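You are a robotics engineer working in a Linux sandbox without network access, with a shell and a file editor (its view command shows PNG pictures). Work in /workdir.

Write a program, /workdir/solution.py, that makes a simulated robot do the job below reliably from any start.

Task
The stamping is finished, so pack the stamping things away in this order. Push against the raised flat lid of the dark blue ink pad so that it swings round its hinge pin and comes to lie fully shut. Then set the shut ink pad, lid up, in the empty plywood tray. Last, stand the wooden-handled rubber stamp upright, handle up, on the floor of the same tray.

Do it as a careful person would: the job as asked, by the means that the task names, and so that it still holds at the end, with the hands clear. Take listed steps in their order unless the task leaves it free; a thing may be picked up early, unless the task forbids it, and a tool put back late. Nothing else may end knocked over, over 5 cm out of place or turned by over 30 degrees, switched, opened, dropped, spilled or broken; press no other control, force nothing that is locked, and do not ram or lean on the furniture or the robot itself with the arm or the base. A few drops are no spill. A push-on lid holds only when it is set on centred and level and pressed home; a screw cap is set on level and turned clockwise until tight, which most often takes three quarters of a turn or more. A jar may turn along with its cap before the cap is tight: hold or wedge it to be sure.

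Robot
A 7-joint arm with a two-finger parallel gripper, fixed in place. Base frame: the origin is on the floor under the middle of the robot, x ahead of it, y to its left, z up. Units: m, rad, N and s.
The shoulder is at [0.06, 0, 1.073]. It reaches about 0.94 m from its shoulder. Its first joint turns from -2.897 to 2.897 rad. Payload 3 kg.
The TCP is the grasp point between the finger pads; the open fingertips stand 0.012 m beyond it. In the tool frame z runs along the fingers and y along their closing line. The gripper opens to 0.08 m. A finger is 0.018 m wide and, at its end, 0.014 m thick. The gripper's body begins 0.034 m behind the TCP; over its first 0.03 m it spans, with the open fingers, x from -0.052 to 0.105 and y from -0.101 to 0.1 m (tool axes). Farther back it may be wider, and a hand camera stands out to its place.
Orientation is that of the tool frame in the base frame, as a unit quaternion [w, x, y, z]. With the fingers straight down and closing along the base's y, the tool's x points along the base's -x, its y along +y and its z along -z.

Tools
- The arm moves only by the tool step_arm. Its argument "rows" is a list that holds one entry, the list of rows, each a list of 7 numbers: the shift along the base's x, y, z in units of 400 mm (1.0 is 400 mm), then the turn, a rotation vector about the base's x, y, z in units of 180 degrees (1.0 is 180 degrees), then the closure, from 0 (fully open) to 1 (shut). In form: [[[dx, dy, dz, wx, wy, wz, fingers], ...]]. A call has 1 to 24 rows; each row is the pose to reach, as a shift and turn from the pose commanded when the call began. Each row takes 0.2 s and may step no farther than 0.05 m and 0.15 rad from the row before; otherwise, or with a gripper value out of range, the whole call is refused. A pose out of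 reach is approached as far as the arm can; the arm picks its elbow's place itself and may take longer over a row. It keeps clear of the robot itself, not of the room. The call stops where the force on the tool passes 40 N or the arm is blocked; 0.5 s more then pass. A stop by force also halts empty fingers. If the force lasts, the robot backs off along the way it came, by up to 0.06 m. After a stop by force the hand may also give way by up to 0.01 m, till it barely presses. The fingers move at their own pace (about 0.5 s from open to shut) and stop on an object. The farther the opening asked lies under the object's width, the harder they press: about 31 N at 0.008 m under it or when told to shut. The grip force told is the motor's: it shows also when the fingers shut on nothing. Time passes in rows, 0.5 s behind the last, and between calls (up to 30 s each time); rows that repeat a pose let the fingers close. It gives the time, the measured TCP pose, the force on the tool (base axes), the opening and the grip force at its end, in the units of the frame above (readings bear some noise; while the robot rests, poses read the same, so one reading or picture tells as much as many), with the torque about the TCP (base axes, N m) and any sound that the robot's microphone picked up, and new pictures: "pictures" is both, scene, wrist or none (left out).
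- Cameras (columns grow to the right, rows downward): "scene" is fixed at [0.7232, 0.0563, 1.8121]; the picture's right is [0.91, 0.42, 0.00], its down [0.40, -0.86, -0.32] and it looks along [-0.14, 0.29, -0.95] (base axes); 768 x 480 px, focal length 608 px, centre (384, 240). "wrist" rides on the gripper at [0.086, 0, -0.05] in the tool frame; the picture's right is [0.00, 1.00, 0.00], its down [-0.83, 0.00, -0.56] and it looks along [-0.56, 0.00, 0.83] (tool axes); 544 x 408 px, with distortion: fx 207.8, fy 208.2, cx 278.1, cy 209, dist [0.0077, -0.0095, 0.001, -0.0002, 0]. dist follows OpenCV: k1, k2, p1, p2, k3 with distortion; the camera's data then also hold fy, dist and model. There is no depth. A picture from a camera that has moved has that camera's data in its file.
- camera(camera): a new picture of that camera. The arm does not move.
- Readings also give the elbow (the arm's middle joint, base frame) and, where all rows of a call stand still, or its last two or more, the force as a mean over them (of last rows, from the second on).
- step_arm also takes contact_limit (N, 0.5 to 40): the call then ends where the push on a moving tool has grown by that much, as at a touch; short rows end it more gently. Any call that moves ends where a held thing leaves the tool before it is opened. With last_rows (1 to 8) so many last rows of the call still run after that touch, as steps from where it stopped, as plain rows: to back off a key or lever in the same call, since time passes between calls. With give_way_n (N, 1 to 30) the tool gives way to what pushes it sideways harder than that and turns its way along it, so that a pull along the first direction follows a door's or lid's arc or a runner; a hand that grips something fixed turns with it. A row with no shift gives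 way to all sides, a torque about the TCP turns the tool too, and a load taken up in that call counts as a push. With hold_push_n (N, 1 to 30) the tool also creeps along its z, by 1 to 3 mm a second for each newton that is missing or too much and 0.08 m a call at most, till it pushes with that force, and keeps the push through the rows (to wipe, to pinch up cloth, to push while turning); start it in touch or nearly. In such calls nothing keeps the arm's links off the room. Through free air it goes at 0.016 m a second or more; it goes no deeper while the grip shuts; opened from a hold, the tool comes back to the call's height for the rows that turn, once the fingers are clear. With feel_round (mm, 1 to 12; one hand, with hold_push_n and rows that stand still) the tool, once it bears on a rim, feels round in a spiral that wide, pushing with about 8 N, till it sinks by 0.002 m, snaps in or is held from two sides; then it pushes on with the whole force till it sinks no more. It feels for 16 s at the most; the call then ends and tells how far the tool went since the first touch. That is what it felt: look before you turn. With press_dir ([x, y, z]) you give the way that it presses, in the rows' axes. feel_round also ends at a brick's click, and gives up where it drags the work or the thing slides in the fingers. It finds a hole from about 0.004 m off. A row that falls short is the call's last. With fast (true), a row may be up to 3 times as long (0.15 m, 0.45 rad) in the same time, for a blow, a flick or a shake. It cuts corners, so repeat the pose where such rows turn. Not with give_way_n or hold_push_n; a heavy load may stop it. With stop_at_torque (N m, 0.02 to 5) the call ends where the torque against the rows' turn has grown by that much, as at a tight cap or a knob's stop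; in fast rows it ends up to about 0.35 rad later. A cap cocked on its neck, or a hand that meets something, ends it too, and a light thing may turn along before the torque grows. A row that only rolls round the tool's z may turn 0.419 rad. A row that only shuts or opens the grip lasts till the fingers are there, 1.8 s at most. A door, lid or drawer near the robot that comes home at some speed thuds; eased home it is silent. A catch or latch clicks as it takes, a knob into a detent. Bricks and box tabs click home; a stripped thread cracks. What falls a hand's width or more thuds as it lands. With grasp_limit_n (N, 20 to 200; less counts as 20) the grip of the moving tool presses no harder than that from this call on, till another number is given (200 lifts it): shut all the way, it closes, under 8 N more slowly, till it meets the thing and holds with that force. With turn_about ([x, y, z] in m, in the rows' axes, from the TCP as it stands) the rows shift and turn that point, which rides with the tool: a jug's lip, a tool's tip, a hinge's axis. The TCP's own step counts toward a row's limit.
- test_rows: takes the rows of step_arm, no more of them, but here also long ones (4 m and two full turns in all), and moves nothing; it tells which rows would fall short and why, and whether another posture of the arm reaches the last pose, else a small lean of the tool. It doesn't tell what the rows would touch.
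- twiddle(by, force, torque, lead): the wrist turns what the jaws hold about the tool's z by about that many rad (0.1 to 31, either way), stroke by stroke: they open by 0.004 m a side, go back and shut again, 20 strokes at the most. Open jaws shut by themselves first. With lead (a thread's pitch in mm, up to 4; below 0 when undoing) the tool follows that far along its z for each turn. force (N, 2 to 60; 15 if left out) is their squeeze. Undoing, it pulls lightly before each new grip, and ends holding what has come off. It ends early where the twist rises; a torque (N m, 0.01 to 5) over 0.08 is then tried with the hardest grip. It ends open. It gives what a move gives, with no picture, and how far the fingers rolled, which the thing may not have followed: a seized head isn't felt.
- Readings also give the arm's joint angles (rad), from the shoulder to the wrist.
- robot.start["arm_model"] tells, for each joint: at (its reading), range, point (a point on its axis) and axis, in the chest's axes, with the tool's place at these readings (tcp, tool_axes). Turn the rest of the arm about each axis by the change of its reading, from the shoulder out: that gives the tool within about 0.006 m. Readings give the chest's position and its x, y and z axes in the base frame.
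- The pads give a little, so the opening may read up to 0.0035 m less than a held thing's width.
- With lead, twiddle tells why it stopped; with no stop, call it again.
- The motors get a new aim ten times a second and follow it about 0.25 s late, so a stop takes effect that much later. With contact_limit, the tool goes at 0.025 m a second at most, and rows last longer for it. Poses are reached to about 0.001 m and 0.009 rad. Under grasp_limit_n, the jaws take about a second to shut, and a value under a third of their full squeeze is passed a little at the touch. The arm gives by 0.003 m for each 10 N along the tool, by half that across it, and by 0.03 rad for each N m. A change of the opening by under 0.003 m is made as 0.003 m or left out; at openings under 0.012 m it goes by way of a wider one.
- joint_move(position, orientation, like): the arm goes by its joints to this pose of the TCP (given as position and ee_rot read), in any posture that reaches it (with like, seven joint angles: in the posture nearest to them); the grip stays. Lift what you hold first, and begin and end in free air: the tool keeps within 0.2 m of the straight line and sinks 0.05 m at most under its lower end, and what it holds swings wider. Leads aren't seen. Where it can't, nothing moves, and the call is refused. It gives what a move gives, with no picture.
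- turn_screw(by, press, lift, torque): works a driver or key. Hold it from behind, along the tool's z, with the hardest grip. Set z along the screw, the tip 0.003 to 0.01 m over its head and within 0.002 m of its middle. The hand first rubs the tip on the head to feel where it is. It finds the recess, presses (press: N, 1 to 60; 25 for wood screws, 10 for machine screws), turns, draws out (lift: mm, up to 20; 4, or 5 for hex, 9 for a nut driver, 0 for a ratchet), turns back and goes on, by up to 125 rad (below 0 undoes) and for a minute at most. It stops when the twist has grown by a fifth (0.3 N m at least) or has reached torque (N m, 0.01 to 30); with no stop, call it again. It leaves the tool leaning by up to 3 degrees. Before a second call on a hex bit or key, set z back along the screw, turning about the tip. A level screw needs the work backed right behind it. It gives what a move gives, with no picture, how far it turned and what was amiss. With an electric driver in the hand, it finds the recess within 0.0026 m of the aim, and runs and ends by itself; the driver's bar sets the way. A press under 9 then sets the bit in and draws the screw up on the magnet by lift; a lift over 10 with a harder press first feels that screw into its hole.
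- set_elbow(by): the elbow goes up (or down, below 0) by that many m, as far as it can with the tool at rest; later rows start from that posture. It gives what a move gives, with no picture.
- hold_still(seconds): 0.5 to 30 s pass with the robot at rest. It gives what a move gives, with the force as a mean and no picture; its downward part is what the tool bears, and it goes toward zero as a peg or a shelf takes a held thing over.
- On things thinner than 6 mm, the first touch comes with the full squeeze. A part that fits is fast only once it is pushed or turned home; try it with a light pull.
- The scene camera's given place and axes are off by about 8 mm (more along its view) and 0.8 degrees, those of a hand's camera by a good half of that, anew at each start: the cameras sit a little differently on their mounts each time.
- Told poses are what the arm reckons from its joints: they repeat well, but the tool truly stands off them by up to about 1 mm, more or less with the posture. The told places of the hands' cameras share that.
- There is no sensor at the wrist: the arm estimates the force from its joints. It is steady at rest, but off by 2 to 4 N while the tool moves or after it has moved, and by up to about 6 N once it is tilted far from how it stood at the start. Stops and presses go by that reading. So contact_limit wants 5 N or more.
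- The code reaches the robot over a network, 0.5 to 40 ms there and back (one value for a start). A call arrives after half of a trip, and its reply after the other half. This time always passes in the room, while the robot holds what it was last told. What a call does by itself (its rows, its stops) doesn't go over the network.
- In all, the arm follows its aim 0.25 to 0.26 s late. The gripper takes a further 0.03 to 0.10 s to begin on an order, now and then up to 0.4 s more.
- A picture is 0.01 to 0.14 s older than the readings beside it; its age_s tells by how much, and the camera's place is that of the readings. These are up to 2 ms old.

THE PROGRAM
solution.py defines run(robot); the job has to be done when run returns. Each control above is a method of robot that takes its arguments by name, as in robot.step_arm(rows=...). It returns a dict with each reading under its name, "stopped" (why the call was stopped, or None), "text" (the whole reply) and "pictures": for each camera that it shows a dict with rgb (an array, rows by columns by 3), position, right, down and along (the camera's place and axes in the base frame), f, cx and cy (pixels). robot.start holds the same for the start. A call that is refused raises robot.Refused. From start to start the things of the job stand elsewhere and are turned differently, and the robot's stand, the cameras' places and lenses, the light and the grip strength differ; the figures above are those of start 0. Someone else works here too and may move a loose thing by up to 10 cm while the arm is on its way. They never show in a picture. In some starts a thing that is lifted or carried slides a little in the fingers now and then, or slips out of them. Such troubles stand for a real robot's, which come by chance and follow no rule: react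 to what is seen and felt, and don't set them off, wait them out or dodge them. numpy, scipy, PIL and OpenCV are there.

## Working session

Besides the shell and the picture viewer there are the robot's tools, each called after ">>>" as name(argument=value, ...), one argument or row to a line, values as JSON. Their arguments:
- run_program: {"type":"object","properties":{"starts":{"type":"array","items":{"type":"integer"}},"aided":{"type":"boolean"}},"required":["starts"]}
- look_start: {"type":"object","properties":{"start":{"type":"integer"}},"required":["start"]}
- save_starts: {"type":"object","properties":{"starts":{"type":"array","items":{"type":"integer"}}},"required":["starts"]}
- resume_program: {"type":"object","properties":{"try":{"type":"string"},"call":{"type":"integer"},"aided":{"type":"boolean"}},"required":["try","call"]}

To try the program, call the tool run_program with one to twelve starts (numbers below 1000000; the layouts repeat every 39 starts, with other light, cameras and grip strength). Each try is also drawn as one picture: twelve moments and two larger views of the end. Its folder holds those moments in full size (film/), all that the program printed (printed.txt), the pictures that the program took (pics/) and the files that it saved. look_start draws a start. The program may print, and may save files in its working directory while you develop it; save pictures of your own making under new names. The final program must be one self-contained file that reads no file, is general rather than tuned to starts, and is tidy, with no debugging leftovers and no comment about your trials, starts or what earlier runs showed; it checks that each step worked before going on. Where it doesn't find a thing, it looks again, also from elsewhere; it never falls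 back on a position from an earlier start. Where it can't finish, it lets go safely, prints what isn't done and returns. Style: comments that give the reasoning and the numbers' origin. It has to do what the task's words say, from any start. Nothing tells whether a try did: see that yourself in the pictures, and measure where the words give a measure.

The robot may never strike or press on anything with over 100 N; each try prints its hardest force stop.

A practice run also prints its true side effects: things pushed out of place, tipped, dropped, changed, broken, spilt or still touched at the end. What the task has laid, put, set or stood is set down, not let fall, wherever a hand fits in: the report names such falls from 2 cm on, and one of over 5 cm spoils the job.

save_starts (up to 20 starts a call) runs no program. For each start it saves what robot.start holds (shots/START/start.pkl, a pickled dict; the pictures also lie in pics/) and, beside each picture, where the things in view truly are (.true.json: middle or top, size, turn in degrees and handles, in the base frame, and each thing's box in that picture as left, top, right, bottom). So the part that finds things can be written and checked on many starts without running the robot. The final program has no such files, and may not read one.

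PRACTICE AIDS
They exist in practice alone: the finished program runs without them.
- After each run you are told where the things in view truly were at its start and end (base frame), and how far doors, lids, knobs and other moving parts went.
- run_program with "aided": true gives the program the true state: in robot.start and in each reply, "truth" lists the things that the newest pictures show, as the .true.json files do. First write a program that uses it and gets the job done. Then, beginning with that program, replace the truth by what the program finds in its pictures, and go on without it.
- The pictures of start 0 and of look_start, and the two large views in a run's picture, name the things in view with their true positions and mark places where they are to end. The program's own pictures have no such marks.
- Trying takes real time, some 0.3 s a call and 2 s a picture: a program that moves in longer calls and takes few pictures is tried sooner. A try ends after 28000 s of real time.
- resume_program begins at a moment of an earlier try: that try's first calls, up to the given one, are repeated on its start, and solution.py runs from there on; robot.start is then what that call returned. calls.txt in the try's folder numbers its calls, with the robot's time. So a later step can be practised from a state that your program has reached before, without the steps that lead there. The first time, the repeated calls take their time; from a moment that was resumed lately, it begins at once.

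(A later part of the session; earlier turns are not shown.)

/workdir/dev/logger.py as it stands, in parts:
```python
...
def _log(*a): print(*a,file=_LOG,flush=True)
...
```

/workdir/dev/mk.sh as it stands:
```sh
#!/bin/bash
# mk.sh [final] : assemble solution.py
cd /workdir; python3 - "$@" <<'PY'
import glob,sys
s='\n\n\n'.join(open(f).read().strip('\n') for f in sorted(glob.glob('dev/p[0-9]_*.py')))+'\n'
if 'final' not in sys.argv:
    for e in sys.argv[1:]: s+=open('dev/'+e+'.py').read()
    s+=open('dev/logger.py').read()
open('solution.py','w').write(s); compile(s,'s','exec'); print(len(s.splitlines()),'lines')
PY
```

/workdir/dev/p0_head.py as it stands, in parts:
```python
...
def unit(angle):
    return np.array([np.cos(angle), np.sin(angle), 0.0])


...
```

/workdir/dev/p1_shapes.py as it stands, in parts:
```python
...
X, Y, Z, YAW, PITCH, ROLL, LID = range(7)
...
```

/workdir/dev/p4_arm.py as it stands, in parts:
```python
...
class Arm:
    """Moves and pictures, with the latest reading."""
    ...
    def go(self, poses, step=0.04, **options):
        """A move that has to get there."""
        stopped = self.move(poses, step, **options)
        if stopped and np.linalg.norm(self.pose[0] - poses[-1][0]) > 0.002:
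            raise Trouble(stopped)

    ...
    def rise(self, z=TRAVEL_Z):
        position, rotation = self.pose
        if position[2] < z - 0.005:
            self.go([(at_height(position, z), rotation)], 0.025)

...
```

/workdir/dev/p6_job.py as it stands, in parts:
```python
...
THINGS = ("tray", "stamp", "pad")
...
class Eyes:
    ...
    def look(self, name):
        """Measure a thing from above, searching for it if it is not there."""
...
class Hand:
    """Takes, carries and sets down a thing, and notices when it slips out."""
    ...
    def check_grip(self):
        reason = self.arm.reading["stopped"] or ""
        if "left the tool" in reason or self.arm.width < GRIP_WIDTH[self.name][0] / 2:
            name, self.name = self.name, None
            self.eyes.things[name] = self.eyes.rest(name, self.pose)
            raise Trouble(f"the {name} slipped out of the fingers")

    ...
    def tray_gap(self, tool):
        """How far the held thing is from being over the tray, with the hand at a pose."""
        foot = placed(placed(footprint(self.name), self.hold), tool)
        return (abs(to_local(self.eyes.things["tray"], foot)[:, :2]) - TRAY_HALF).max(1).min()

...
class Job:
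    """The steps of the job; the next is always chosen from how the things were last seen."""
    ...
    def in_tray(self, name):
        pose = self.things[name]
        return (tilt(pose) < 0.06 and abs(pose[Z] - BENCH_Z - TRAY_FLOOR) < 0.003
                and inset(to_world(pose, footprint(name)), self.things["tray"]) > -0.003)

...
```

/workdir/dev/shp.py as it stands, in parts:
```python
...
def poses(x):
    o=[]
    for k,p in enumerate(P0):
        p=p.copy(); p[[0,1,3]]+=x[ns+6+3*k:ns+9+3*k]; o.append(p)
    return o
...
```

>>> resume_program(
  try="009_start99",
  call=68,
  aided=true,
)

```text
start 99: the program ran to its end; ended at 227 s after 78 calls; force stops 0; side effects: work tray was pushed out of place; picture: runs/010_start99/film.png
truly, at the start (base frame, m): lid of the ink pad middle [0.666, 0.25, 0.806], turned to 105.0 degrees (shut 0.0, open 180.0); ink pad middle [0.68, 0.203, 0.767], turned 17.0 degrees; plywood tray top [0.279, 0.526, 0.765], turned 132.0 degrees; rubber stamp middle [0.614, 0.344, 0.795], turned 150.0 degrees
truly, at the end (base frame, m): lid of the ink pad middle [0.411, 0.628, 0.781], turned to -0.0 degrees (shut 0.0, open 180.0); ink pad middle [0.411, 0.628, 0.772], turned 132.0 degrees; plywood tray top [0.375, 0.636, 0.765], turned 132.0 degrees; rubber stamp middle [0.326, 0.684, 0.8], turned -138.0 degrees; plywood tray middle [0.375, 0.636, 0.771], turned 132.0 degrees; bloodwood pipe stem middle [0.454, 0.789, 0.794], turned 18.0 degrees; rubber ring middle [0.466, 0.778, 0.785]; bloodwood pipe bowl middle [0.454, 0.789, 0.778], turned 18.0 degrees; padauk pipe bowl middle [0.586, 0.633, 0.776], turned -130.0 degrees; walnut pipe stem middle [0.515, 0.816, 0.795], turned 10.0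 degrees; rubber ring middle [0.525, 0.804, 0.785]; walnut pipe bowl middle [0.515, 0.816, 0.779], turned 10.0 degrees; oblong dish middle [0.617, 0.625, 0.769], turned -43.0 degrees; paper towel middle [0.622, 0.672, 0.761], its own corners [[0.355, 0.756, 0.76], [0.7, 0.396, 0.762], [0.898, 0.594, 0.763], [0.544, 0.948, 0.76]], 100% lying open; blue polishing cloth middle [0.636, 0.678, 0.773], its own corners [[0.601, 0.671, 0.767], [0.643, 0.645, 0.77], [0.668, 0.684, 0.765], [0.629, 0.713, 0.768]], 94% lying open; maple pipe stem middle [0.56, 0.835, 0.794], turned 17.0 degrees
truly, parts that move: lid of the ink pad turns from 0 (shut) to 180 (open) degrees: 105 at the start, -0 to 105 on the way, -0 at the end; switch of the buffer turns from -12 (shut) to 12 (open) degrees: -12 at the start, -12 to -12 on the way, -12 at the end
Packed away.
```

```bash
cd /workdir && grep -v "     fit" runs/010_start99/log.txt | sed -n '/stand_up/,$p' | cut -c1-150 | head -30
```

```text
> stand_up
> take stamp
   #38 t170.0 step n20 p[0.5428 0.3811 0.9003] lean1 rho-0.68 q-0.20,-0.77 F[-1.4  1.4  0.5] w0.0799  
   #39 t170.7 step n1 p[0.5428 0.3807 0.8997] lean0 rho-0.68 q-0.20,-0.77 F[-1.2  1.1  0.8] w0.0799  
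  obs#40 stamp(0.552 0.432 0.773 y-13 t90) E[6.3 32.2 35.0 y0.4 T90] unsure:
   #41 t175.4 step n11 p[0.5421 0.3809 0.8084] lean0 rho-0.68 q-0.18,-0.81 F[-1.   0.2  2.6] w0.0799 8 
  obs#42 stamp(0.553 0.431 0.773 y-13 t90) E[6.6 31.1 35.0 y0.3 T90] unsure:
   #43 t177.1 step n3 p[0.542  0.3809 0.8084] lean0 rho-0.68 q-0.18,-0.81 F[-1.   0.1  2.5] w0.0450  
> straddle stamp
   #44 t178.2 step n3 p[0.5405 0.3747 0.7958] lean0 rho-0.69 q-0.17,-0.81 F[ 0.  -1.1  0.1] w0.0450  
   #45 t180.1 step n7 p[0.5393 0.3747 0.7732] lean0 rho-0.68 q-0.16,-0.81 F[-0.1 -0.9  0.4] w0.0450 6 
   #46 t181.4 step n3 p[0.5392 0.3748 0.7734] lean0 rho-0.68 q-0.16,-0.81 F[-0.2 -0.9  0.7] w0.0238  
> put
   #47 t182.7 step n3 p[0.5393 0.3745 0.81  ] lean0 rho-0.68 q-0.18,-0.79 F[-0.1  1.4 -1.8] w0.0238  
   #48 t187.3 step n20 p[0.559  0.4297 0.855 ] lean81 rho-1.38 q-0.55,-0.90 F[ 1.3 -0.3 -0.5] w0.0238  
   #49 t188.0 step n1 p[0.5591 0.4295 0.8549] lean81 rho-1.38 q-0.55,-0.90 F[ 1.3 -0.3 -0.4] w0.0238  
> lower
   #50 t188.9 step n2 p[0.5604 0.4296 0.8519] lean80 rho-1.39 q-0.55,-0.91 F[ 1.5 -0.6  0.2] w0.0238  
   #51 t191.5 step n12 p[0.5599 0.4287 0.8224] lean80 rho-1.39 q-0.53,-0.88 F[ 0.4 -0.8  0.4] w0.0238 6 r 10: TOUCH; the commanded pose now lies on th
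   #52 t192.8 step n3 p[0.5599 0.4286 0.8224] lean80 rho-1.39 q-0.53,-0.88 F[ 0.6 -0.6 -0.2] w0.0598  
> look stamp
   #53 t194.3 step n5 p[0.5593 0.4289 0.9002] lean80 rho-1.39 q-0.56,-0.93 F[ 0.7 -0.7  0. ] w0.0598  
   #54 t197.4 step n13 p[0.5554 0.437  0.9005] lean0 rho-1.38 q-0.14,-1.44 F[0.7 0.  0.5] w0.0799  
  obs#55 stamp(0.555 0.437 0.760 y30 t0) E[0.1 -0.2 0.0 y-0.2] unsure:
> pack_stamp
> take stamp
   #56 t198.8 step n2 p[0.5553 0.4371 0.8991] lean0 rho-1.37 q-0.13,-1.43 F[ 0.6 -1.  -0.5] w0.0799  
  obs#57 stamp(0.555 0.437 0.760 y30 t0) E[0.3 -0.3 0.0 y-0.2] unsure:
   #58 t201.5 step n7 p[0.555  0.4365 0.8493] lean0 rho-1.37 q-0.12,-1.43 F[-0.7 -0.4  1.7] w0.0799 8 
  obs#59 stamp(0.556 0.437 0.760 y30 t0) E[0.9 -0.2 0.0 y-0.3] unsure:
```

```bash
cd /workdir && cat > dev/inj.py <<'E'

# ---- fault injection (development only)
_F={}
_J0=Job.__init__
def _jinit(self,robot):
    _J0(self,robot)
    seed=int(np.asarray(robot.start['pictures']['scene']['rgb'])[::40,::40].sum()); rng=np.random.default_rng(seed)
    _F.update(rng=rng,job=self,pad=[rng.uniform(-.06,-.005)]*DROP_PAD,stamp=[rng.uniform(-.06,.01) for _ in range(DROP_STAMP)],shove=sorted(rng.integers(4,22,SHOVES)),n=0)
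Job.__init__=_jinit
_carry0=Hand.carry
def _carry(self,poses,step=0.02):
    todo=_F[self.name]
    if len(poses)>3 and todo:
        ks=[k for k,t in enumerate(poses) if self.tray_gap(t)<todo[0]]
        if ks and ks[0]>1:
            todo.pop(0); k=ks[0]; arm=self.arm
            if k>12: arm.go(poses[:k-10],step)
            path=poses[max(k-10,0) if k>12 else 0:k+3]; p0,r0=arm.pose; kk=len(path)-len(poses[k:k+3])+1
            op=0 if self.name=='pad' else .55
            rows=[[*(p-p0)/.4,*Rotation.from_matrix(r@r0.T).as_rotvec()/np.pi,1 if i<kk else op] for i,(p,r) in enumerate(path)]
            rows+=[rows[-1][:6]+[op]]*2
            arm.reading=arm.robot.step_arm(rows=[np.array(rows).tolist()]); _log('INJECT drop',self.name,'gap %.3f'%self.tray_gap(poses[k]))
            arm.closure=op; arm.rise(); arm.reading=dict(arm.reading,stopped='the held thing left the tool'); self.check_grip()
    return _carry0(self,poses,step)
Hand.carry=_carry
_trav0=Arm.travel
def _trav(self,target):
    _F['n']+=1
    return _trav0(self,target)
Arm.travel=_trav
_next0=Job.next_step
def _next(self):
    # the remembered place of a thing is falsified, as if it had been moved since
    if _F['shove'] and _F['n']>=_F['shove'][0]:
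        for name in THINGS:
            if name not in self.eyes.sure: self.eyes.look(name)
        _F['shove'].pop(0); rng=_F['rng']; name=THINGS[rng.integers(3)]
        if not (self.in_tray('pad') and name!='stamp'):
            d=rng.uniform(.03,.1)*unit(rng.uniform(0,6.3)); self.things[name][:3]+=d; self.things[name][YAW]+=rng.uniform(-.3,.3); _log('INJECT shove',name,d)
    return _next0(self)
Job.next_step=_next
DROP_PAD,DROP_STAMP,SHOVES=1,1,0
E
cat dev/sum.py; dev/mk.sh inj
```

```text
import sys,glob,re
for d in sorted(glob.glob('/workdir/runs/%s_*'%sys.argv[1].zfill(3))):
    L=open(d+'/log.txt').read().splitlines()
    steps=[]
    for l in L:
        if re.match(r'> (shut_lid|pack_|make_room|stand_up|push_off|put)',l): steps.append(l[2:].strip())
        elif l.startswith('! ') and (not steps or steps[-1]!='!'+l.split(': ',1)[1][:40]): steps.append('!'+l.split(': ',1)[1][:40])
        elif 'ASKEW' in l: steps.append('ASKEW')
        elif l.startswith('  survey'): steps.append('survey')
        elif 'Error' in l: steps.append(l)
    m=[l for l in L if l.startswith('  mount')]
    print(d.split('_')[-1],L[-1],'|',', '.join(steps),'|',m[0].split('E')[-1] if m and 'E[' in m[0] else '')
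1774 lines
```

>>> run_program(
  starts=[104,105,107,108,109,110],
  aided=true,
)

```text
start 104: the program ran to its end; ended at 245 s after 170 calls; force stops 0; side effects: none; picture: runs/011_start104/film.png
truly, at the start (base frame, m): lid of the ink pad middle [0.681, -0.588, 0.806], turned to 105.0 degrees (shut 0.0, open 180.0); ink pad middle [0.643, -0.619, 0.767], turned -50.0 degrees; plywood tray top [0.585, 0.037, 0.765], turned 87.0 degrees; rubber stamp middle [0.571, -0.238, 0.795], turned -161.0 degrees; plywood tray middle [0.585, 0.037, 0.771], turned 87.0 degrees
truly, at the end (base frame, m): lid of the ink pad middle [0.585, 0.002, 0.781], turned to -0.0 degrees (shut 0.0, open 180.0); ink pad middle [0.585, 0.002, 0.772], turned 87.0 degrees; plywood tray top [0.585, 0.037, 0.765], turned 87.0 degrees; rubber stamp middle [0.591, 0.096, 0.8], turned 178.0 degrees; plywood tray middle [0.585, 0.037, 0.771], turned 87.0 degrees; padauk pipe bowl middle [0.863, -0.017, 0.776], turned -175.0 degrees; oblong dish middle [0.878, -0.045, 0.769], turned -88.0 degrees; pat of beeswax middle [0.869, -0.127, 0.769], turned -125.0 degrees; padauk pipe stem middle [0.901, -0.079, 0.776], turned 86.0 degrees; rubber ring middle [0.88, 0.17, 0.785]; bloodwood pipe stem middle [0.879, 0.187, 0.794], turned -27.0 degrees; paper towel middle [0.915, -0.015, 0.76], its own corners [[0.775, 0.235, 0.761], [0.775, -0.265, 0.762], [1.055, -0.265, 0.763], [1.055, 0.235, 0.76]], 100% lying open; blue polishing cloth middle [0.93, -0.021, 0.773], its own corners [[0.899, -0.001, 0.767], [0.91, -0.049, 0.77], [0.956, -0.039, 0.765], [0.949, 0.009, 0.768]], 94% lying open; bloodwood pipe bowl middle [0.879, 0.187, 0.778], turned -27.0 degrees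; rubber ring middle [0.94, 0.147, 0.785]; walnut pipe stem middle [0.941, 0.163, 0.795], turned -35.0 degrees
truly, parts that move: lid of the ink pad turns from 0 (shut) to 180 (open) degrees: 105 at the start, -0 to 105 on the way, -0 at the end; switch of the buffer turns from -12 (shut) to 12 (open) degrees: -12 at the start, -12 to -12 on the way, -12 at the end; left eye shield of the buffer turns from 0 (shut) to 95 (open) degrees: -0 at the start, -0 to -0 on the way, -0 at the end; wheels of the buffer turns from 0 (shut) to 360 (open) degrees: 0 at the start, 0 to 0 on the way, 0 at the end; right eye shield of the buffer turns from 0 (shut) to 95 (open) degrees: -0 at the start, -0 to -0 on the way, -0 at the end
Trouble: the pad slipped out of the fingers.
Trouble: something is no longer where it was.
Trouble: the stamp slipped out of the fingers.
Packed away.

start 105: the program ran to its end; ended at 327 s after 229 calls; force stops 0; side effects: none; picture: runs/011_start105/film.png
truly, at the start (base frame, m): lid of the ink pad middle [0.58, 0.661, 0.806], turned to 105.0 degrees (shut 0.0, open 180.0); ink pad middle [0.621, 0.634, 0.767], turned 56.0 degrees; plywood tray top [0.24, 0.6, 0.765], turned 90.0 degrees; rubber stamp middle [0.363, 0.672, 0.795], turned -91.0 degrees; plywood tray middle [0.24, 0.6, 0.771], turned 90.0 degrees
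truly, at the end (base frame, m): lid of the ink pad middle [0.24, 0.564, 0.781], turned to -0.0 degrees (shut 0.0, open 180.0); ink pad middle [0.24, 0.564, 0.772], turned 90.0 degrees; plywood tray top [0.239, 0.6, 0.765], turned 90.0 degrees; rubber stamp middle [0.237, 0.661, 0.8], turned 0.0 degrees; plywood tray middle [0.239, 0.6, 0.771], turned 90.0 degrees; pat of beeswax middle [0.177, 0.869, 0.769], turned -35.0 degrees; padauk pipe bowl middle [0.067, 0.863, 0.776], turned -85.0 degrees; oblong dish middle [0.095, 0.878, 0.769], turned 2.0 degrees; padauk pipe stem middle [0.128, 0.902, 0.776], turned 176.0 degrees
truly, parts that move: lid of the ink pad turns from 0 (shut) to 180 (open) degrees: 105 at the start, -0 to 105 on the way, -0 at the end; switch of the buffer turns from -12 (shut) to 12 (open) degrees: -12 at the start, -12 to -12 on the way, -12 at the end; left eye shield of the buffer turns from 0 (shut) to 95 (open) degrees: -0 at the start, -0 to -0 on the way, -0 at the end; wheels of the buffer turns from 0 (shut) to 360 (open) degrees: 0 at the start, 0 to 0 on the way, 0 at the end
Trouble: the pad slipped out of the fingers.
Trouble: the pad met something on its way down.
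Trouble: the stamp slipped out of the fingers.
Trouble: something is no longer where it was.
Trouble: the stamp met something on its way down.
Trouble: the stamp met something on its way down.
Packed away.

start 107: the program ran to its end; ended at 457 s after 322 calls; force stops 0; side effects: none; picture: runs/011_start107/film.png
truly, at the start (base frame, m): lid of the ink pad middle [0.364, 0.776, 0.806], turned to 105.0 degrees (shut 0.0, open 180.0); ink pad middle [0.382, 0.731, 0.767], turned 22.0 degrees; plywood tray top [0.073, 0.66, 0.765], turned 33.0 degrees; rubber stamp middle [0.265, 0.72, 0.795], turned -86.0 degrees
truly, at the end (base frame, m): lid of the ink pad middle [0.102, 0.681, 0.781], turned to -0.0 degrees (shut 0.0, open 180.0); ink pad middle [0.102, 0.681, 0.772], turned 33.0 degrees; plywood tray top [0.073, 0.66, 0.765], turned 33.0 degrees; rubber stamp middle [0.021, 0.623, 0.8], turned -57.0 degrees; plywood tray middle [0.073, 0.66, 0.771], turned 33.0 degrees; pat of beeswax middle [0.077, 0.869, 0.769], turned -35.0 degrees; padauk pipe bowl middle [-0.033, 0.863, 0.776], turned -85.0 degrees; oblong dish middle [-0.005, 0.878, 0.769], turned 2.0 degrees; padauk pipe stem middle [0.028, 0.901, 0.776], turned 176.0 degrees; blue polishing cloth middle [-0.03, 0.93, 0.773], its own corners [[-0.049, 0.899, 0.767], [-0.002, 0.91, 0.77], [-0.011, 0.956, 0.765], [-0.059, 0.949, 0.768]], 94% lying open; paper towel middle [-0.035, 0.915, 0.76], its own corners [[-0.285, 0.775, 0.761], [0.215, 0.775, 0.762], [0.215, 1.055, 0.763], [-0.285, 1.055, 0.76]], 100% lying open; rubber ring middle [0.014, 0.959, 0.762]; lid middle [0.275, 0.935, 0.78], turned 12.0 degrees; tin of paste wax middle [0.275, 0.935, 0.77], turned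 12.0 degrees; rubber ring middle [0.029, 0.982, 0.762]; bar of buffing compound middle [0.39, 0.92, 0.771], turned 14.0 degrees
truly, parts that move: lid of the ink pad turns from 0 (shut) to 180 (open) degrees: 105 at the start, -0 to 105 on the way, -0 at the end; switch of the buffer turns from -12 (shut) to 12 (open) degrees: -12 at the start, -12 to -12 on the way, -12 at the end; wheels of the buffer turns from 0 (shut) to 360 (open) degrees: 0 at the start, 0 to 0 on the way, 0 at the end
Trouble: the pad slipped out of the fingers.
Trouble: the pad slipped out of the fingers.
Trouble: something is no longer where it was.
Trouble: something is no longer where it was.
Trouble: something is no longer where it was.
solution.py:1048: RuntimeWarning: invalid value encountered in arccos
  + 0.02 * twist(now, tool) + 0.1 * np.arccos(-tool[1][2, 2]))
Trouble: something is no longer where it was.
Trouble: something is no longer where it was.
Trouble: something is no longer where it was.
Trouble: something is no longer where it was.
Trouble: something is no longer where it was.
Trouble: the stamp slipped out of the fingers.
Packed away.

start 108: the program ran to its end; ended at 378 s after 266 calls; force stops 0; side effects: none; picture: runs/011_start108/film.png
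truly, at the start (base frame, m): lid of the ink pad middle [0.65, 0.164, 0.806], turned to 105.0 degrees (shut 0.0, open 180.0); ink pad middle [0.631, 0.12, 0.767], turned -23.0 degrees; plywood tray top [0.359, 0.437, 0.765], turned 143.0 degrees; rubber stamp middle [0.794, 0.159, 0.795], turned 69.0 degrees; plywood tray middle [0.359, 0.437, 0.771], turned 143.0 degrees; padauk pipe bowl middle [0.622, 0.598, 0.776], turned -130.0 degrees; oblong dish middle [0.653, 0.589, 0.769], turned -43.0 degrees; pat of beeswax middle [0.704, 0.524, 0.769], turned -80.0 degrees; padauk pipe stem middle [0.693, 0.582, 0.776], turned 131.0 degrees; rubber ring middle [0.502, 0.743, 0.785]
truly, at the end (base frame, m): lid of the ink pad middle [0.39, 0.417, 0.781], turned to -0.0 degrees (shut 0.0, open 180.0); ink pad middle [0.39, 0.417, 0.772], turned -37.0 degrees; plywood tray top [0.359, 0.437, 0.765], turned 143.0 degrees; rubber stamp middle [0.314, 0.477, 0.8], turned 53.0 degrees; plywood tray middle [0.359, 0.437, 0.771], turned 143.0 degrees; padauk pipe bowl middle [0.622, 0.598, 0.776], turned -130.0 degrees; oblong dish middle [0.653, 0.589, 0.769], turned -43.0 degrees; pat of beeswax middle [0.704, 0.524, 0.769], turned -80.0 degrees; rubber ring middle [0.502, 0.743, 0.785]; bloodwood pipe stem middle [0.489, 0.754, 0.794], turned 18.0 degrees; padauk pipe stem middle [0.693, 0.582, 0.776], turned 131.0 degrees; bloodwood pipe bowl middle [0.489, 0.754, 0.778], turned 18.0 degrees; paper towel middle [0.658, 0.636, 0.76], its own corners [[0.382, 0.714, 0.761], [0.735, 0.361, 0.762], [0.933, 0.559, 0.763], [0.58, 0.912, 0.76]], 100% lying open; blue polishing cloth middle [0.672, 0.643, 0.773], its own corners [[0.636, 0.635, 0.767], [0.678, 0.609, 0.77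], [0.703, 0.648, 0.765], [0.665, 0.678, 0.768]], 94% lying open; rubber ring middle [0.56, 0.769, 0.785]; walnut pipe stem middle [0.55, 0.781, 0.795], turned 10.0 degrees
truly, parts that move: lid of the ink pad turns from 0 (shut) to 180 (open) degrees: 105 at the start, -0 to 105.9 on the way, -0 at the end; switch of the buffer turns from -12 (shut) to 12 (open) degrees: -12 at the start, -12 to -12 on the way, -12 at the end; wheels of the buffer turns from 0 (shut) to 360 (open) degrees: 0 at the start, 0 to 0 on the way, 0 at the end
Trouble: something is no longer where it was.
Trouble: something is no longer where it was.
Trouble: something is no longer where it was.
Trouble: something is no longer where it was.
Trouble: something is no longer where it was.
Trouble: something is no longer where it was.
Trouble: something is no longer where it was.
Trouble: something is no longer where it was.
Trouble: the pad slipped out of the fingers.
Trouble: the pad slipped out of the fingers.
Trouble: the stamp slipped out of the fingers.
Packed away.

start 109: the program ran to its end; ended at 197 s after 135 calls; force stops 0; side effects: none; picture: runs/011_start109/film.png
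truly, at the start (base frame, m): lid of the ink pad middle [0.714, 0.124, 0.806], turned to 105.0 degrees (shut 0.0, open 180.0); ink pad middle [0.666, 0.125, 0.767], turned -92.0 degrees; plywood tray top [0.412, 0.441, 0.765], turned 6.0 degrees; rubber stamp middle [0.764, 0.231, 0.795], turned 31.0 degrees
truly, at the end (base frame, m): lid of the ink pad middle [0.451, 0.446, 0.781], turned to -0.0 degrees (shut 0.0, open 180.0); ink pad middle [0.451, 0.446, 0.772], turned 7.0 degrees; plywood tray top [0.412, 0.441, 0.765], turned 6.0 degrees; rubber stamp middle [0.358, 0.43, 0.8], turned 96.0 degrees; plywood tray middle [0.412, 0.441, 0.771], turned 6.0 degrees; padauk pipe bowl middle [0.586, 0.633, 0.776], turned -130.0 degrees; pat of beeswax middle [0.669, 0.56, 0.769], turned -80.0 degrees; oblong dish middle [0.617, 0.625, 0.769], turned -43.0 degrees; padauk pipe stem middle [0.658, 0.617, 0.776], turned 131.0 degrees; paper towel middle [0.622, 0.672, 0.76], its own corners [[0.347, 0.75, 0.761], [0.7, 0.396, 0.762], [0.898, 0.594, 0.763], [0.545, 0.948, 0.76]], 100% lying open; blue polishing cloth middle [0.636, 0.678, 0.773], its own corners [[0.601, 0.671, 0.767], [0.643, 0.645, 0.77], [0.668, 0.684, 0.765], [0.629, 0.713, 0.768]], 94% lying open; rubber ring middle [0.466, 0.778, 0.785]; bloodwood pipe stem middle [0.454, 0.789, 0.794], turned 18.0 degrees; rubber ring middle [0.688, 0.668, 0.762]; bloodwood pipe bowl middle [0.454, 0.789, 0.778], turned 18.0 degrees; rubber ring middle [0.715, 0.674, 0.762]
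truly, parts that move: lid of the ink pad turns from 0 (shut) to 180 (open) degrees: 105 at the start, -0 to 105 on the way, -0 at the end; wheels of the buffer turns from 0 (shut) to 360 (open) degrees: 0 at the start, 0 to 0 on the way, 0 at the end
Trouble: the pad slipped out of the fingers.
solution.py:1048: RuntimeWarning: invalid value encountered in arccos
  + 0.02 * twist(now, tool) + 0.1 * np.arccos(-tool[1][2, 2]))
Trouble: the stamp slipped out of the fingers.
Packed away.

start 110: the program ran to its end; ended at 393 s after 262 calls; force stops 0; side effects: none; picture: runs/011_start110/film.png
truly, at the start (base frame, m): lid of the ink pad middle [0.69, 0.319, 0.806], turned to 105.0 degrees (shut 0.0, open 180.0); ink pad middle [0.643, 0.331, 0.767], turned -104.0 degrees; plywood tray top [0.267, 0.674, 0.765], turned 134.0 degrees; rubber stamp middle [0.463, 0.585, 0.795], turned 132.0 degrees; plywood tray middle [0.267, 0.674, 0.771], turned 134.0 degrees
truly, at the end (base frame, m): lid of the ink pad middle [0.292, 0.648, 0.781], turned to -0.0 degrees (shut 0.0, open 180.0); ink pad middle [0.292, 0.648, 0.772], turned -46.0 degrees; plywood tray top [0.267, 0.674, 0.765], turned 134.0 degrees; rubber stamp middle [0.228, 0.72, 0.8], turned 44.0 degrees; plywood tray middle [0.267, 0.674, 0.771], turned 134.0 degrees; pat of beeswax middle [0.421, 0.878, 0.769], turned -80.0 degrees; padauk pipe bowl middle [0.339, 0.952, 0.776], turned -130.0 degrees; oblong dish middle [0.37, 0.943, 0.769], turned -43.0 degrees; padauk pipe stem middle [0.41, 0.936, 0.776], turned 131.0 degrees; lid middle [0.608, 0.785, 0.78], turned -33.0 degrees; tin of paste wax middle [0.608, 0.785, 0.77], turned -33.0 degrees; paper towel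 middle [0.375, 0.99, 0.76], its own corners [[0.099, 1.068, 0.761], [0.453, 0.714, 0.762], [0.65, 0.912, 0.763], [0.297, 1.266, 0.76]], 100% lying open; blue polishing cloth middle [0.389, 0.996, 0.773], its own corners [[0.354, 0.989, 0.767], [0.395, 0.963, 0.77], [0.42, 1.002, 0.765], [0.382, 1.031, 0.768]], 94% lying open; rubber ring middle [0.44, 0.986, 0.762]
truly, parts that move: lid of the ink pad turns from 0 (shut) to 180 (open) degrees: 105 at the start, -0 to 105 on the way, -0 at the end; switch of the buffer turns from -12 (shut) to 12 (open) degrees: -12 at the start, -12 to -12 on the way, -12 at the end; right eye shield of the buffer turns from 0 (shut) to 95 (open) degrees: -0 at the start, -0 to -0 on the way, -0 at the end; wheels of the buffer turns from 0 (shut) to 360 (open) degrees: 0 at the start, 0 to 0 on the way, 0 at the end
Trouble: the pad slipped out of the fingers.
Trouble: the stamp slipped out of the fingers.
Trouble: stopped in row 14: the arm was blocked; the commanded pose is now the measured one.
Trouble: there is no room to set the stamp down.
Trouble: the stamp slipped out of the fingers.
Packed away.
```

```bash
cd /workdir && python3 dev/sum.py 11 | sed 's/ of the fingers//g; s/ is no longer where it was/ moved/g' | cut -c1-520; for s in 104 105 107 108; do echo == $s; grep -v "^   #" runs/011_start$s/log.txt | grep -B7 -m1 "no longer" | cut -c1-140; done
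```

```text
start104 END calls 170 real 443 | survey, shut_lid, pack_pad, pack_pad, !the pad slipped out, ASKEW, shut_lid, !something moved, ASKEW, shut_lid, ASKEW, pack_pad, shut_lid, pack_stamp, !the stamp slipped out, survey, ASKEW, pack_stamp | [1.8 0.8 0.0 y0.1 L105.0]
start105 END calls 229 real 569 | survey, shut_lid, pack_pad, pack_pad, !the pad slipped out, shut_lid, pack_pad, pack_pad, !the pad met something on its way down, shut_lid, pack_pad, shut_lid, pack_stamp, !the stamp slipped out, pack_stamp, stand_up, !something moved, pack_stamp, stand_up, put, pack_stamp, !the stamp met something on its way down, put, !the stamp met something on its way down, pack_stamp | [-0.7 -0.4 0.0 y0.1 L105.0]
start107 END calls 322 real 856 | survey, shut_lid, pack_pad, !the pad slipped out, shut_lid, pack_pad, !the pad slipped out, ASKEW, shut_lid, ASKEW, pack_pad, !something moved, ASKEW, pack_pad, !something moved, ASKEW, pack_pad, !something moved, ASKEW, pack_pad, !something moved, ASKEW, pack_pad, !something moved, ASKEW, pack_pad, !something moved, ASKEW, pack_pad, !something moved, ASKEW, pack_pad, !something moved, ASKEW, pack_pad, shut_lid, pack_stamp, !the stamp slipped out, survey, ASKEW, pack_stamp, stand_u
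start108 END calls 266 real 712 | survey, shut_lid, shut_lid, !something moved, shut_lid, !something moved, shut_lid, !something moved, shut_lid, !something moved, shut_lid, !something moved, shut_lid, !something moved, shut_lid, !something moved, shut_lid, !something moved, shut_lid, pack_pad, !the pad slipped out, shut_lid, pack_pad, !the pad slipped out, ASKEW, shut_lid, ASKEW, pack_pad, shut_lid, pack_stamp, !the stamp slipped out, survey, ASKEW, ASKEW, pack_stamp | [1.0 -0.6 0.0 y-0.3 L105.0]
start109 END calls 135 real 333 | survey, shut_lid, pack_pad, !the pad slipped out, ASKEW, shut_lid, ASKEW, pack_pad, shut_lid, pack_stamp, !the stamp slipped out, ASKEW, pack_stamp | [-0.4 -1.0 0.0 y1.4 L105.0]
start110 END calls 262 real 710 | survey, shut_lid, pack_pad, !the pad slipped out, ASKEW, shut_lid, ASKEW, pack_pad, push_off_rim, shut_lid, pack_pad, pack_pad, shut_lid, pack_stamp, !the stamp slipped out, pack_stamp, stand_up, put, pack_stamp, stand_up, put, pack_stamp, stand_up, put, pack_stamp, stand_up, put, !stopped in row 14: the arm was blocked; , put, !there is no room to set the stamp down, pack_stamp, stand_up, put, !the stamp slipped out, pack_stamp, stand_up, put, pack_stamp | [0.1 -1.0 0.0 y0.1 L105.
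== 104
     fit pad n3 share 0.92 tint,vis 0.95 1.00 pad(0.665 -0.091 0.777 y-132 t24 l-13.7) E[0.8 0.4 4.4 y-179.6 L-0.0 T21]
  ASKEW pad(0.665 -0.091 0.777 y-132 t24 l-13.7) E[0.8 0.4 4.4 y-179.6 L-0.0 T21]
> shut_lid
     fit stamp n1 share 0.73 tint,vis 0.44 1.00 stamp(0.572 -0.237 0.760 y19 t0) E[1.1 0.6 0.0 y-0.1]
     fit stamp n1 share 0.73 tint,vis 0.44 1.00 stamp(0.572 -0.237 0.760 y19 t0) E[1.1 0.6 0.0 y-0.0]
     fit pad n1 share 0.97 tint,vis 0.95 1.00 pad(0.665 -0.091 0.777 y-132 t24 l-13.4) E[0.8 0.3 4.4 y-179.8 L-0.0 T21]
  obs#59 pad(0.665 -0.091 0.777 y-132 t24 l-13.4) E[0.8 0.3 4.4 y-179.8 L-0.0 T21] unsure: stamp
! shut_lid: something is no longer where it was
== 105
> take stamp
     fit stamp n1 share 0.68 tint,vis 0.84 1.00 stamp(0.325 0.685 0.773 y107 t90) E[-33.6 -12.0 35.0 y0.6 T90]
     fit stamp n1 share 0.68 tint,vis 0.84 1.00 stamp(0.325 0.685 0.773 y107 t90) E[-33.6 -12.0 35.0 y0.6 T90]
  obs#149 stamp(0.325 0.685 0.773 y107 t90) E[-33.6 -12.0 35.0 y0.6 T90] unsure:
     fit stamp n1 share 0.07 tint,vis 0.00 1.00 stamp(0.323 0.681 0.773 y102 t90) E[-87.6 5.7 35.0 y-8.7 T90]
     fit stamp n1 share 0.78 tint,vis 0.88 0.93 stamp(0.379 0.659 0.773 y111 t90) E[-32.3 -15.5 35.0 y-0.1 T90]
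  obs#151 stamp(0.379 0.659 0.773 y111 t90) E[-32.3 -15.5 35.0 y-0.1 T90] unsure:
! take: something is no longer where it was
== 107
  ASKEW pad(0.145 0.668 0.785 y-160 t2 l-3.6) E[-0.9 -0.6 2.5 y179.4 L-0.0]
> pack_pad
> take pad
     fit stamp n1 share 0.71 tint,vis 0.39 1.00 stamp(0.264 0.720 0.760 y93 t0) E[-0.6 -0.2 0.0 y-0.9]
     fit pad n1 share 0.85 tint,vis 0.97 1.00 pad(0.147 0.670 0.785 y-159 t2 l-4.6) E[0.7 0.6 2.5 y179.5 L-0.0]
     fit pad n1 share 0.52 tint,vis 0.98 1.00 pad(0.153 0.666 0.765 y-160 t0 l11.1) E[6.5 -2.9 -17.0 y179.3 L-0.0]
  obs#91 pad(0.147 0.670 0.785 y-159 t2 l-4.6) E[0.7 0.6 2.5 y179.5 L-0.0] unsure: stamp
! take: something is no longer where it was
== 108
     fit stamp n1 share 0.99 tint,vis 0.80 1.00 stamp(0.795 0.160 0.760 y69 t0) E[1.2 0.5 0.0 y0.3]
     fit pad n1 share 0.98 tint,vis 0.99 0.96 pad(0.706 0.083 0.760 y-12 t0 l106.0) E[0.4 0.4 0.0 y-0.3 L105.9]
  obs#25 stamp(0.795 0.160 0.760 y69 t0) E[1.2 0.5 0.0 y0.3] unsure:
> shut_lid
     fit stamp n1 share 0.62 tint,vis 0.18 1.00 stamp(0.796 0.159 0.760 y69 t0) E[2.3 -0.1 0.0 y0.0]
     fit pad n1 share 0.92 tint,vis 0.99 0.99 pad(0.707 0.082 0.760 y-13 t0 l107.0) E[0.7 -1.0 0.0 y-0.5 L105.9]
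  obs#27 pad(0.707 0.082 0.760 y-13 t0 l107.0) E[0.7 -1.0 0.0 y-0.5 L105.9] unsure: stamp
! shut_lid: something is no longer where it was
```

```bash
cd /workdir && echo == 110; grep -v "     fit" runs/011_start110/log.txt | grep -B16 -A22 -m1 "blocked" | cut -c1-150; echo == 105;  grep -v "     fit" runs/011_start105/log.txt | grep -B5 "^! lower" | cut -c1-120
```

```text
== 110
   #185 t280.4 step n3 p[0.4694 0.6146 0.9009] lean0 rho-2.81 q0.27,-2.70 F[-1.   0.6 -1. ] w0.0798  
  obs#186 stamp(0.467 0.616 0.773 y125 t90) E[-29.8 -21.1 35.2 y-0.4 T90] unsure:
> pack_stamp
> stand_up
> take stamp
   #187 t282.1 step n3 p[0.5148 0.6493 0.8991] lean0 rho-2.79 q0.25,-2.71 F[-1.   0.4  0.4] w0.0798  
  obs#188 stamp(0.467 0.615 0.773 y125 t90) E[-29.7 -21.6 35.2 y-0.3 T90] unsure:
   #189 t286.5 step n11 p[0.515  0.6486 0.8085] lean0 rho-2.79 q0.24,-2.70 F[ 0.7 -0.4 -0.7] w0.0798 8 
  obs#190 stamp(0.469 0.616 0.773 y125 t90) E[-28.2 -20.9 35.2 y-0.3 T90] unsure:
   #191 t287.9 step n3 p[0.515  0.6486 0.8085] lean0 rho-2.79 q0.24,-2.70 F[ 0.8 -0.4 -0.7] w0.0448  
> straddle stamp
   #192 t289.0 step n3 p[0.5165 0.6491 0.7954] lean0 rho-2.79 q0.24,-2.71 F[-0.1 -0.4 -0.4] w0.0448  
   #193 t291.0 step n7 p[0.5168 0.6493 0.7741] lean0 rho-2.80 q0.24,-2.72 F[-0.6 -0.4 -0.3] w0.0448 6 
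   #194 t292.3 step n3 p[0.5168 0.6493 0.7742] lean0 rho-2.80 q0.24,-2.72 F[-0.6 -0.4 -0.4] w0.0238  
> put
   #195 t293.6 step n3 p[0.5168 0.6495 0.809 ] lean0 rho-2.79 q0.25,-2.71 F[-0.8 -0.1 -1.3] w0.0238  
   #196 t297.1 step n15 p[0.4748 0.6254 0.8626] lean78 rho-2.72 q-1.25,-1.78 F[-0.7 -3.7 -3.8] w0.0238  r 14: the arm was blocked
! put: stopped in row 14: the arm was blocked; the commanded pose is now the measured one
! stand_up: stopped in row 14: the arm was blocked; the commanded pose is now the measured one
! pack_stamp: stopped in row 14: the arm was blocked; the commanded pose is now the measured one
> empty
> put
! put: there is no room to set the stamp down
   #197 t298.2 step n14 p[0.4747 0.6268 0.8637] lean78 rho-2.72 q-1.26,-1.78 F[-1.7 -3.7 -3.4] w0.0238 6 r 3: the arm was blocked (forearm on somethin
   #198 t299.2 step n14 p[0.4747 0.6284 0.8646] lean79 rho-2.72 q-1.26,-1.78 F[-1.1 -3.7 -5.4] w0.0238 6 r 3: the arm was blocked
   #199 t300.5 step n3 p[0.4746 0.6285 0.8651] lean79 rho-2.72 q-1.26,-1.77 F[-1.8 -3.8 -4.5] w0.0598  
> look tray
   #200 t301.6 step n3 p[0.4749 0.6281 0.8985] lean79 rho-2.72 q-1.28,-1.80 F[-2.2 -2.9 -3.5] w0.0598  
   #201 t305.6 step n17 p[0.2655 0.673  0.9305] lean0 rho-2.72 q0.04,-2.71 F[-1.2 -0.1 -0.1] w0.0798  
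  obs#202 tray(0.266 0.673 0.760 y134 t0) E[-1.0 -0.6 0.0 y0.4] unsure: stamp pad
> look stamp
   #203 t307.6 step n7 p[0.4662 0.6223 0.8991] lean1 rho-2.72 q-0.04,-2.74 F[-0.8 -0.3 -0.4] w0.0798  
  obs#204 stamp(0.467 0.608 0.773 y95 t90) E[-35.6 -4.4 35.0 y0.6 T90] unsure: pad
> look pad
   #205 t309.9 step n6 p[0.2905 0.6475 0.9008] lean1 rho-2.72 q0.00,-2.71 F[-0.5  1.7 -0.7] w0.0798  
  obs#206 pad(0.292 0.647 0.765 y-45 t0 l-0.1) E[-0.3 -0.7 0.0 y0.7 L-0.0] unsure:
> pack_stamp
> stand_up
> take stamp
== 105
> lower
   #79 t120.3 step n2 p[0.2396 0.5625 0.805 ] lean0 rho-0.31 q0.21,-0.17 F[1.9 0.2 0.6] w0.0741  
   #80 t122.0 step n10 p[0.2395 0.5628 0.7909] lean0 rho-0.31 q0.20,-0.15 F[1.1 0.9 1.9] w0.0744 6 r 6: TOUCH; the comma
   #81 t123.0 step n7 p[0.2395 0.5624 0.7909] lean0 rho-0.31 q0.20,-0.16 F[1.1 0.4 3.1] w0.0744 6 r 2: TOUCH; the comman
   #82 t124.0 step n2 p[0.2392 0.5627 0.8051] lean0 rho-0.32 q0.21,-0.17 F[ 0.7  0.7 -0.8] w0.0744  
! lower: the pad met something on its way down
--
> lower
   #187 t275.0 step n2 p[0.2433 0.6602 0.8456] lean0 rho-2.90 q0.46,-2.66 F[2.  3.7 3.1] w0.0234  
   #188 t276.6 step n10 p[0.2435 0.661  0.8322] lean0 rho-2.90 q0.45,-2.65 F[2.5 1.4 5. ] w0.0237 6 r 5: TOUCH; the comm
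   #189 t277.7 step n7 p[0.2438 0.6609 0.832 ] lean0 rho-2.90 q0.45,-2.65 F[2.1 1.3 5.2] w0.0237 6 r 3: TOUCH; the comma
   #190 t278.7 step n2 p[0.243  0.6607 0.846 ] lean0 rho-2.90 q0.47,-2.65 F[-0.2 -0.3  1.6] w0.0237  
! lower: the stamp met something on its way down
--
> lower
   #193 t283.7 step n2 p[0.0977 0.6507 0.8456] lean0 rho-2.68 q0.51,-2.39 F[1.1 0.9 3.6] w0.0237  
   #194 t285.4 step n11 p[0.0978 0.6508 0.8299] lean0 rho-2.69 q0.50,-2.39 F[2.  1.  3.6] w0.0237 6 r 6: TOUCH; the comm
   #195 t286.4 step n7 p[0.098  0.6504 0.8295] lean0 rho-2.69 q0.51,-2.40 F[3.1 1.4 4.2] w0.0237 6 r 2: TOUCH; the comma
   #196 t287.4 step n2 p[0.0972 0.6515 0.846 ] lean0 rho-2.69 q0.53,-2.40 F[ 2.1  1.9 -0.6] w0.0237  
! lower: the stamp met something on its way down
```

```bash
cd /workdir && grep -v "     fit" runs/011_start110/log.txt | sed -n '/INJECT drop stamp/,$p' | grep -E "^>|^!|obs|lean[1-9][0-9]|w0.0238" | grep -vE "> (take|straddle|pack_stamp|look|lower)" | awk '/obs/{if(p)next;p=1;print;next}{p=0;print}' | cut -c1-125 | head -70; grep -i -m3 "forearm" runs/011_start110/*.txt | cut -c1-300; ls runs/011_start110 runs/011_start110/film
```

```text
! pack_stamp: the stamp slipped out of the fingers
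> empty
  obs#134 tray(0.266 0.673 0.760 y134 t0) E[-1.1 -0.8 0.0 y0.4] unsure: stamp pad
> stand_up
   #139 t210.7 step n7 p[0.3425 0.7843 0.9001] lean18 rho-3.14 q0.29,-3.00 F[-0.6 -0.6 -1.2] w0.0800  
  obs#140 stamp(0.326 0.739 0.773 y160 t90) E[-12.0 -34.5 35.0 y0.7 T90] unsure:
   #141 t215.1 step n11 p[0.3424 0.784  0.809 ] lean18 rho-3.14 q0.24,-3.00 F[-0.2 -1.7 -2. ] w0.0800 8 
  obs#142 stamp(0.326 0.740 0.773 y159 t90) E[-11.6 -34.4 35.0 y0.5 T90] unsure:
   #143 t216.5 step n3 p[0.3428 0.7841 0.8094] lean18 rho-3.13 q0.24,-3.00 F[-0.3 -2.  -1.9] w0.0448  
   #144 t217.7 step n3 p[0.3432 0.7874 0.7963] lean18 rho-3.13 q0.23,-3.00 F[-0.1 -2.  -1.7] w0.0448  
   #145 t219.6 step n7 p[0.3469 0.7942 0.7757] lean18 rho-3.13 q0.23,-3.02 F[ 0.6 -0.9 -1.7] w0.0448 6 
   #146 t221.1 step n3 p[0.3469 0.7938 0.7762] lean18 rho-3.13 q0.24,-3.02 F[ 0.4 -0.9 -1.1] w0.0236  
> put
   #147 t222.4 step n3 p[0.3477 0.7934 0.8115] lean18 rho-3.13 q0.25,-3.01 F[-0.3 -0.1 -1.9] w0.0236  
   #148 t226.3 step n17 p[0.5154 0.6516 0.8121] lean18 rho-2.88 q0.07,-2.69 F[ 0.5 -1.6 -1.6] w0.0236  
   #149 t227.2 step n2 p[0.5155 0.6514 0.8074] lean18 rho-2.88 q0.07,-2.68 F[ 0.  -2.  -0.9] w0.0236  
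   #150 t229.7 step n11 p[0.5158 0.6518 0.776 ] lean18 rho-2.88 q0.07,-2.67 F[-0.4 -1.3  0.2] w0.0236 6 r 10: TOUCH; the comm
   #151 t231.1 step n3 p[0.5158 0.6518 0.7759] lean18 rho-2.88 q0.07,-2.67 F[-0.2 -0.9 -0.5] w0.0596  
   #152 t232.8 step n6 p[0.5161 0.6514 0.8998] lean18 rho-2.88 q0.13,-2.69 F[-1.  -1.5 -2.1] w0.0596  
  obs#154 stamp(0.470 0.614 0.773 y128 t90) E[-28.5 -22.6 35.0 y-0.2 T90] unsure:
> stand_up
   #155 t236.4 step n4 p[0.5097 0.6453 0.8993] lean12 rho-2.84 q0.13,-2.71 F[-0.3 -1.3 -0.6] w0.0796  
  obs#156 stamp(0.470 0.614 0.773 y128 t90) E[-28.2 -22.7 35.0 y0.1 T90] unsure:
   #157 t240.8 step n10 p[0.5094 0.6455 0.8094] lean12 rho-2.84 q0.12,-2.68 F[-0.1 -0.2  0.4] w0.0796 8 
  obs#158 stamp(0.470 0.614 0.773 y128 t90) E[-27.8 -23.1 35.0 y0.2 T90] unsure:
   #159 t242.2 step n3 p[0.5094 0.6455 0.8095] lean12 rho-2.84 q0.12,-2.68 F[-0.2 -0.2  0.4] w0.0448  
   #160 t243.3 step n3 p[0.5122 0.6467 0.7961] lean12 rho-2.85 q0.12,-2.69 F[-0.8 -0.5  0.3] w0.0448  
   #161 t245.2 step n7 p[0.5155 0.6499 0.7753] lean12 rho-2.85 q0.12,-2.69 F[-0.7 -0.5 -1. ] w0.0448 6 
   #162 t246.6 step n3 p[0.5155 0.6499 0.7754] lean12 rho-2.85 q0.12,-2.69 F[-0.7 -0.6 -1. ] w0.0238  
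> put
   #163 t247.8 step n3 p[0.5162 0.6495 0.8115] lean12 rho-2.85 q0.14,-2.69 F[-1.   0.6 -0.9] w0.0238  
   #164 t249.4 step n5 p[0.5151 0.6513 0.8114] lean12 rho-2.84 q0.13,-2.69 F[-0.8  0.3 -0.8] w0.0238  
   #165 t250.3 step n2 p[0.5154 0.6494 0.8068] lean12 rho-2.84 q0.14,-2.69 F[-1.3 -0.2 -0.9] w0.0238  
   #166 t252.9 step n11 p[0.5154 0.6505 0.7753] lean12 rho-2.84 q0.13,-2.68 F[-1.2 -1.5  0.2] w0.0238 6 r 10: TOUCH; the comm
   #167 t254.2 step n3 p[0.5153 0.6495 0.7754] lean12 rho-2.84 q0.13,-2.68 F[-0.9 -1.3 -1. ] w0.0598  
   #168 t256.0 step n6 p[0.5151 0.6495 0.8997] lean12 rho-2.84 q0.18,-2.69 F[-0.9 -0.6 -1.7] w0.0598  
  obs#170 stamp(0.469 0.615 0.773 y126 t90) E[-28.1 -22.1 35.1 y0.4 T90] unsure:
> stand_up
   #171 t259.6 step n4 p[0.5094 0.6449 0.899 ] lean12 rho-2.81 q0.16,-2.66 F[-1.  -0.6  0.4] w0.0798  
  obs#172 stamp(0.468 0.615 0.773 y126 t90) E[-28.5 -22.3 35.1 y0.3 T90] unsure:
   #173 t263.9 step n10 p[0.5096 0.6451 0.8097] lean12 rho-2.82 q0.14,-2.64 F[-0.4 -1.4 -0.8] w0.0798 8 
  obs#174 stamp(0.469 0.615 0.773 y126 t90) E[-27.8 -22.4 35.1 y0.5 T90] unsure:
   #175 t265.3 step n3 p[0.5096 0.6451 0.8097] lean12 rho-2.82 q0.14,-2.64 F[-0.4 -1.4 -0.8] w0.0448  
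   #176 t266.5 step n3 p[0.5122 0.6462 0.7964] lean12 rho-2.82 q0.14,-2.64 F[-0.5 -1.1 -0.9] w0.0448  
   #177 t268.4 step n7 p[0.5163 0.649  0.7752] lean12 rho-2.82 q0.15,-2.65 F[-1.4  0.6 -1.4] w0.0448 6 
   #178 t269.7 step n3 p[0.5163 0.6491 0.7753] lean12 rho-2.82 q0.15,-2.65 F[-1.1  0.6 -1.4] w0.0238  
> put
   #179 t271.0 step n3 p[0.5165 0.6491 0.8112] lean12 rho-2.82 q0.16,-2.65 F[-1.1 -0.1 -2. ] w0.0238  
   #180 t272.6 step n5 p[0.5155 0.649  0.8112] lean12 rho-2.82 q0.16,-2.65 F[-1.3  0.  -2.2] w0.0238  
   #181 t273.5 step n2 p[0.5154 0.6489 0.8073] lean12 rho-2.82 q0.15,-2.64 F[-1.   0.4 -2.2] w0.0238  
   #182 t276.2 step n12 p[0.5157 0.6497 0.7751] lean12 rho-2.82 q0.15,-2.64 F[-2.2  0.  -1.4] w0.0238 6 r 11: TOUCH; the comm
   #183 t277.5 step n3 p[0.5158 0.6497 0.7751] lean12 rho-2.82 q0.16,-2.64 F[-1.9  0.4 -2.6] w0.0598  
   #184 t279.3 step n6 p[0.5151 0.6499 0.8994] lean12 rho-2.82 q0.21,-2.66 F[-0.4  0.1 -1.6] w0.0598  
  obs#186 stamp(0.467 0.616 0.773 y125 t90) E[-29.8 -21.1 35.2 y-0.4 T90] unsure:
> stand_up
  obs#188 stamp(0.467 0.615 0.773 y125 t90) E[-29.7 -21.6 35.2 y-0.3 T90] unsure:
   #194 t292.3 step n3 p[0.5168 0.6493 0.7742] lean0 rho-2.80 q0.24,-2.72 F[-0.6 -0.4 -0.4] w0.0238  
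> put
   #195 t293.6 step n3 p[0.5168 0.6495 0.809 ] lean0 rho-2.79 q0.25,-2.71 F[-0.8 -0.1 -1.3] w0.0238  
   #196 t297.1 step n15 p[0.4748 0.6254 0.8626] lean78 rho-2.72 q-1.25,-1.78 F[-0.7 -3.7 -3.8] w0.0238  r 14: the arm was blo
! put: stopped in row 14: the arm was blocked; the commanded pose is now the measured one
! stand_up: stopped in row 14: the arm was blocked; the commanded pose is now the measured one
! pack_stamp: stopped in row 14: the arm was blocked; the commanded pose is now the measured one
> empty
> put
! put: there is no room to set the stamp down
   #197 t298.2 step n14 p[0.4747 0.6268 0.8637] lean78 rho-2.72 q-1.26,-1.78 F[-1.7 -3.7 -3.4] w0.0238 6 r 3: the arm was blo
   #198 t299.2 step n14 p[0.4747 0.6284 0.8646] lean79 rho-2.72 q-1.26,-1.78 F[-1.1 -3.7 -5.4] w0.0238 6 r 3: the arm was blo
   #199 t300.5 step n3 p[0.4746 0.6285 0.8651] lean79 rho-2.72 q-1.26,-1.77 F[-1.8 -3.8 -4.5] w0.0598  
   #200 t301.6 step n3 p[0.4749 0.6281 0.8985] lean79 rho-2.72 q-1.28,-1.80 F[-2.2 -2.9 -3.5] w0.0598  
runs/011_start110/log.txt:   #197 t298.2 step n14 p[0.4747 0.6268 0.8637] lean78 rho-2.72 q-1.26,-1.78 F[-1.7 -3.7 -3.4] w0.0238 6 r 3: the arm was blocked (forearm on something outside)
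runs/011_start110:
calls.txt
film
film.png
log.txt
pics
pics.pkl
printed.txt
solution.py

runs/011_start110/film:
00_0s.png
01_21s.png
02_41s.png
03_67s.png
04_94s.png
05_117s.png
06_148s.png
07_175s.png
08_220s.png
09_273s.png
10_323s.png
11_393s.png
```

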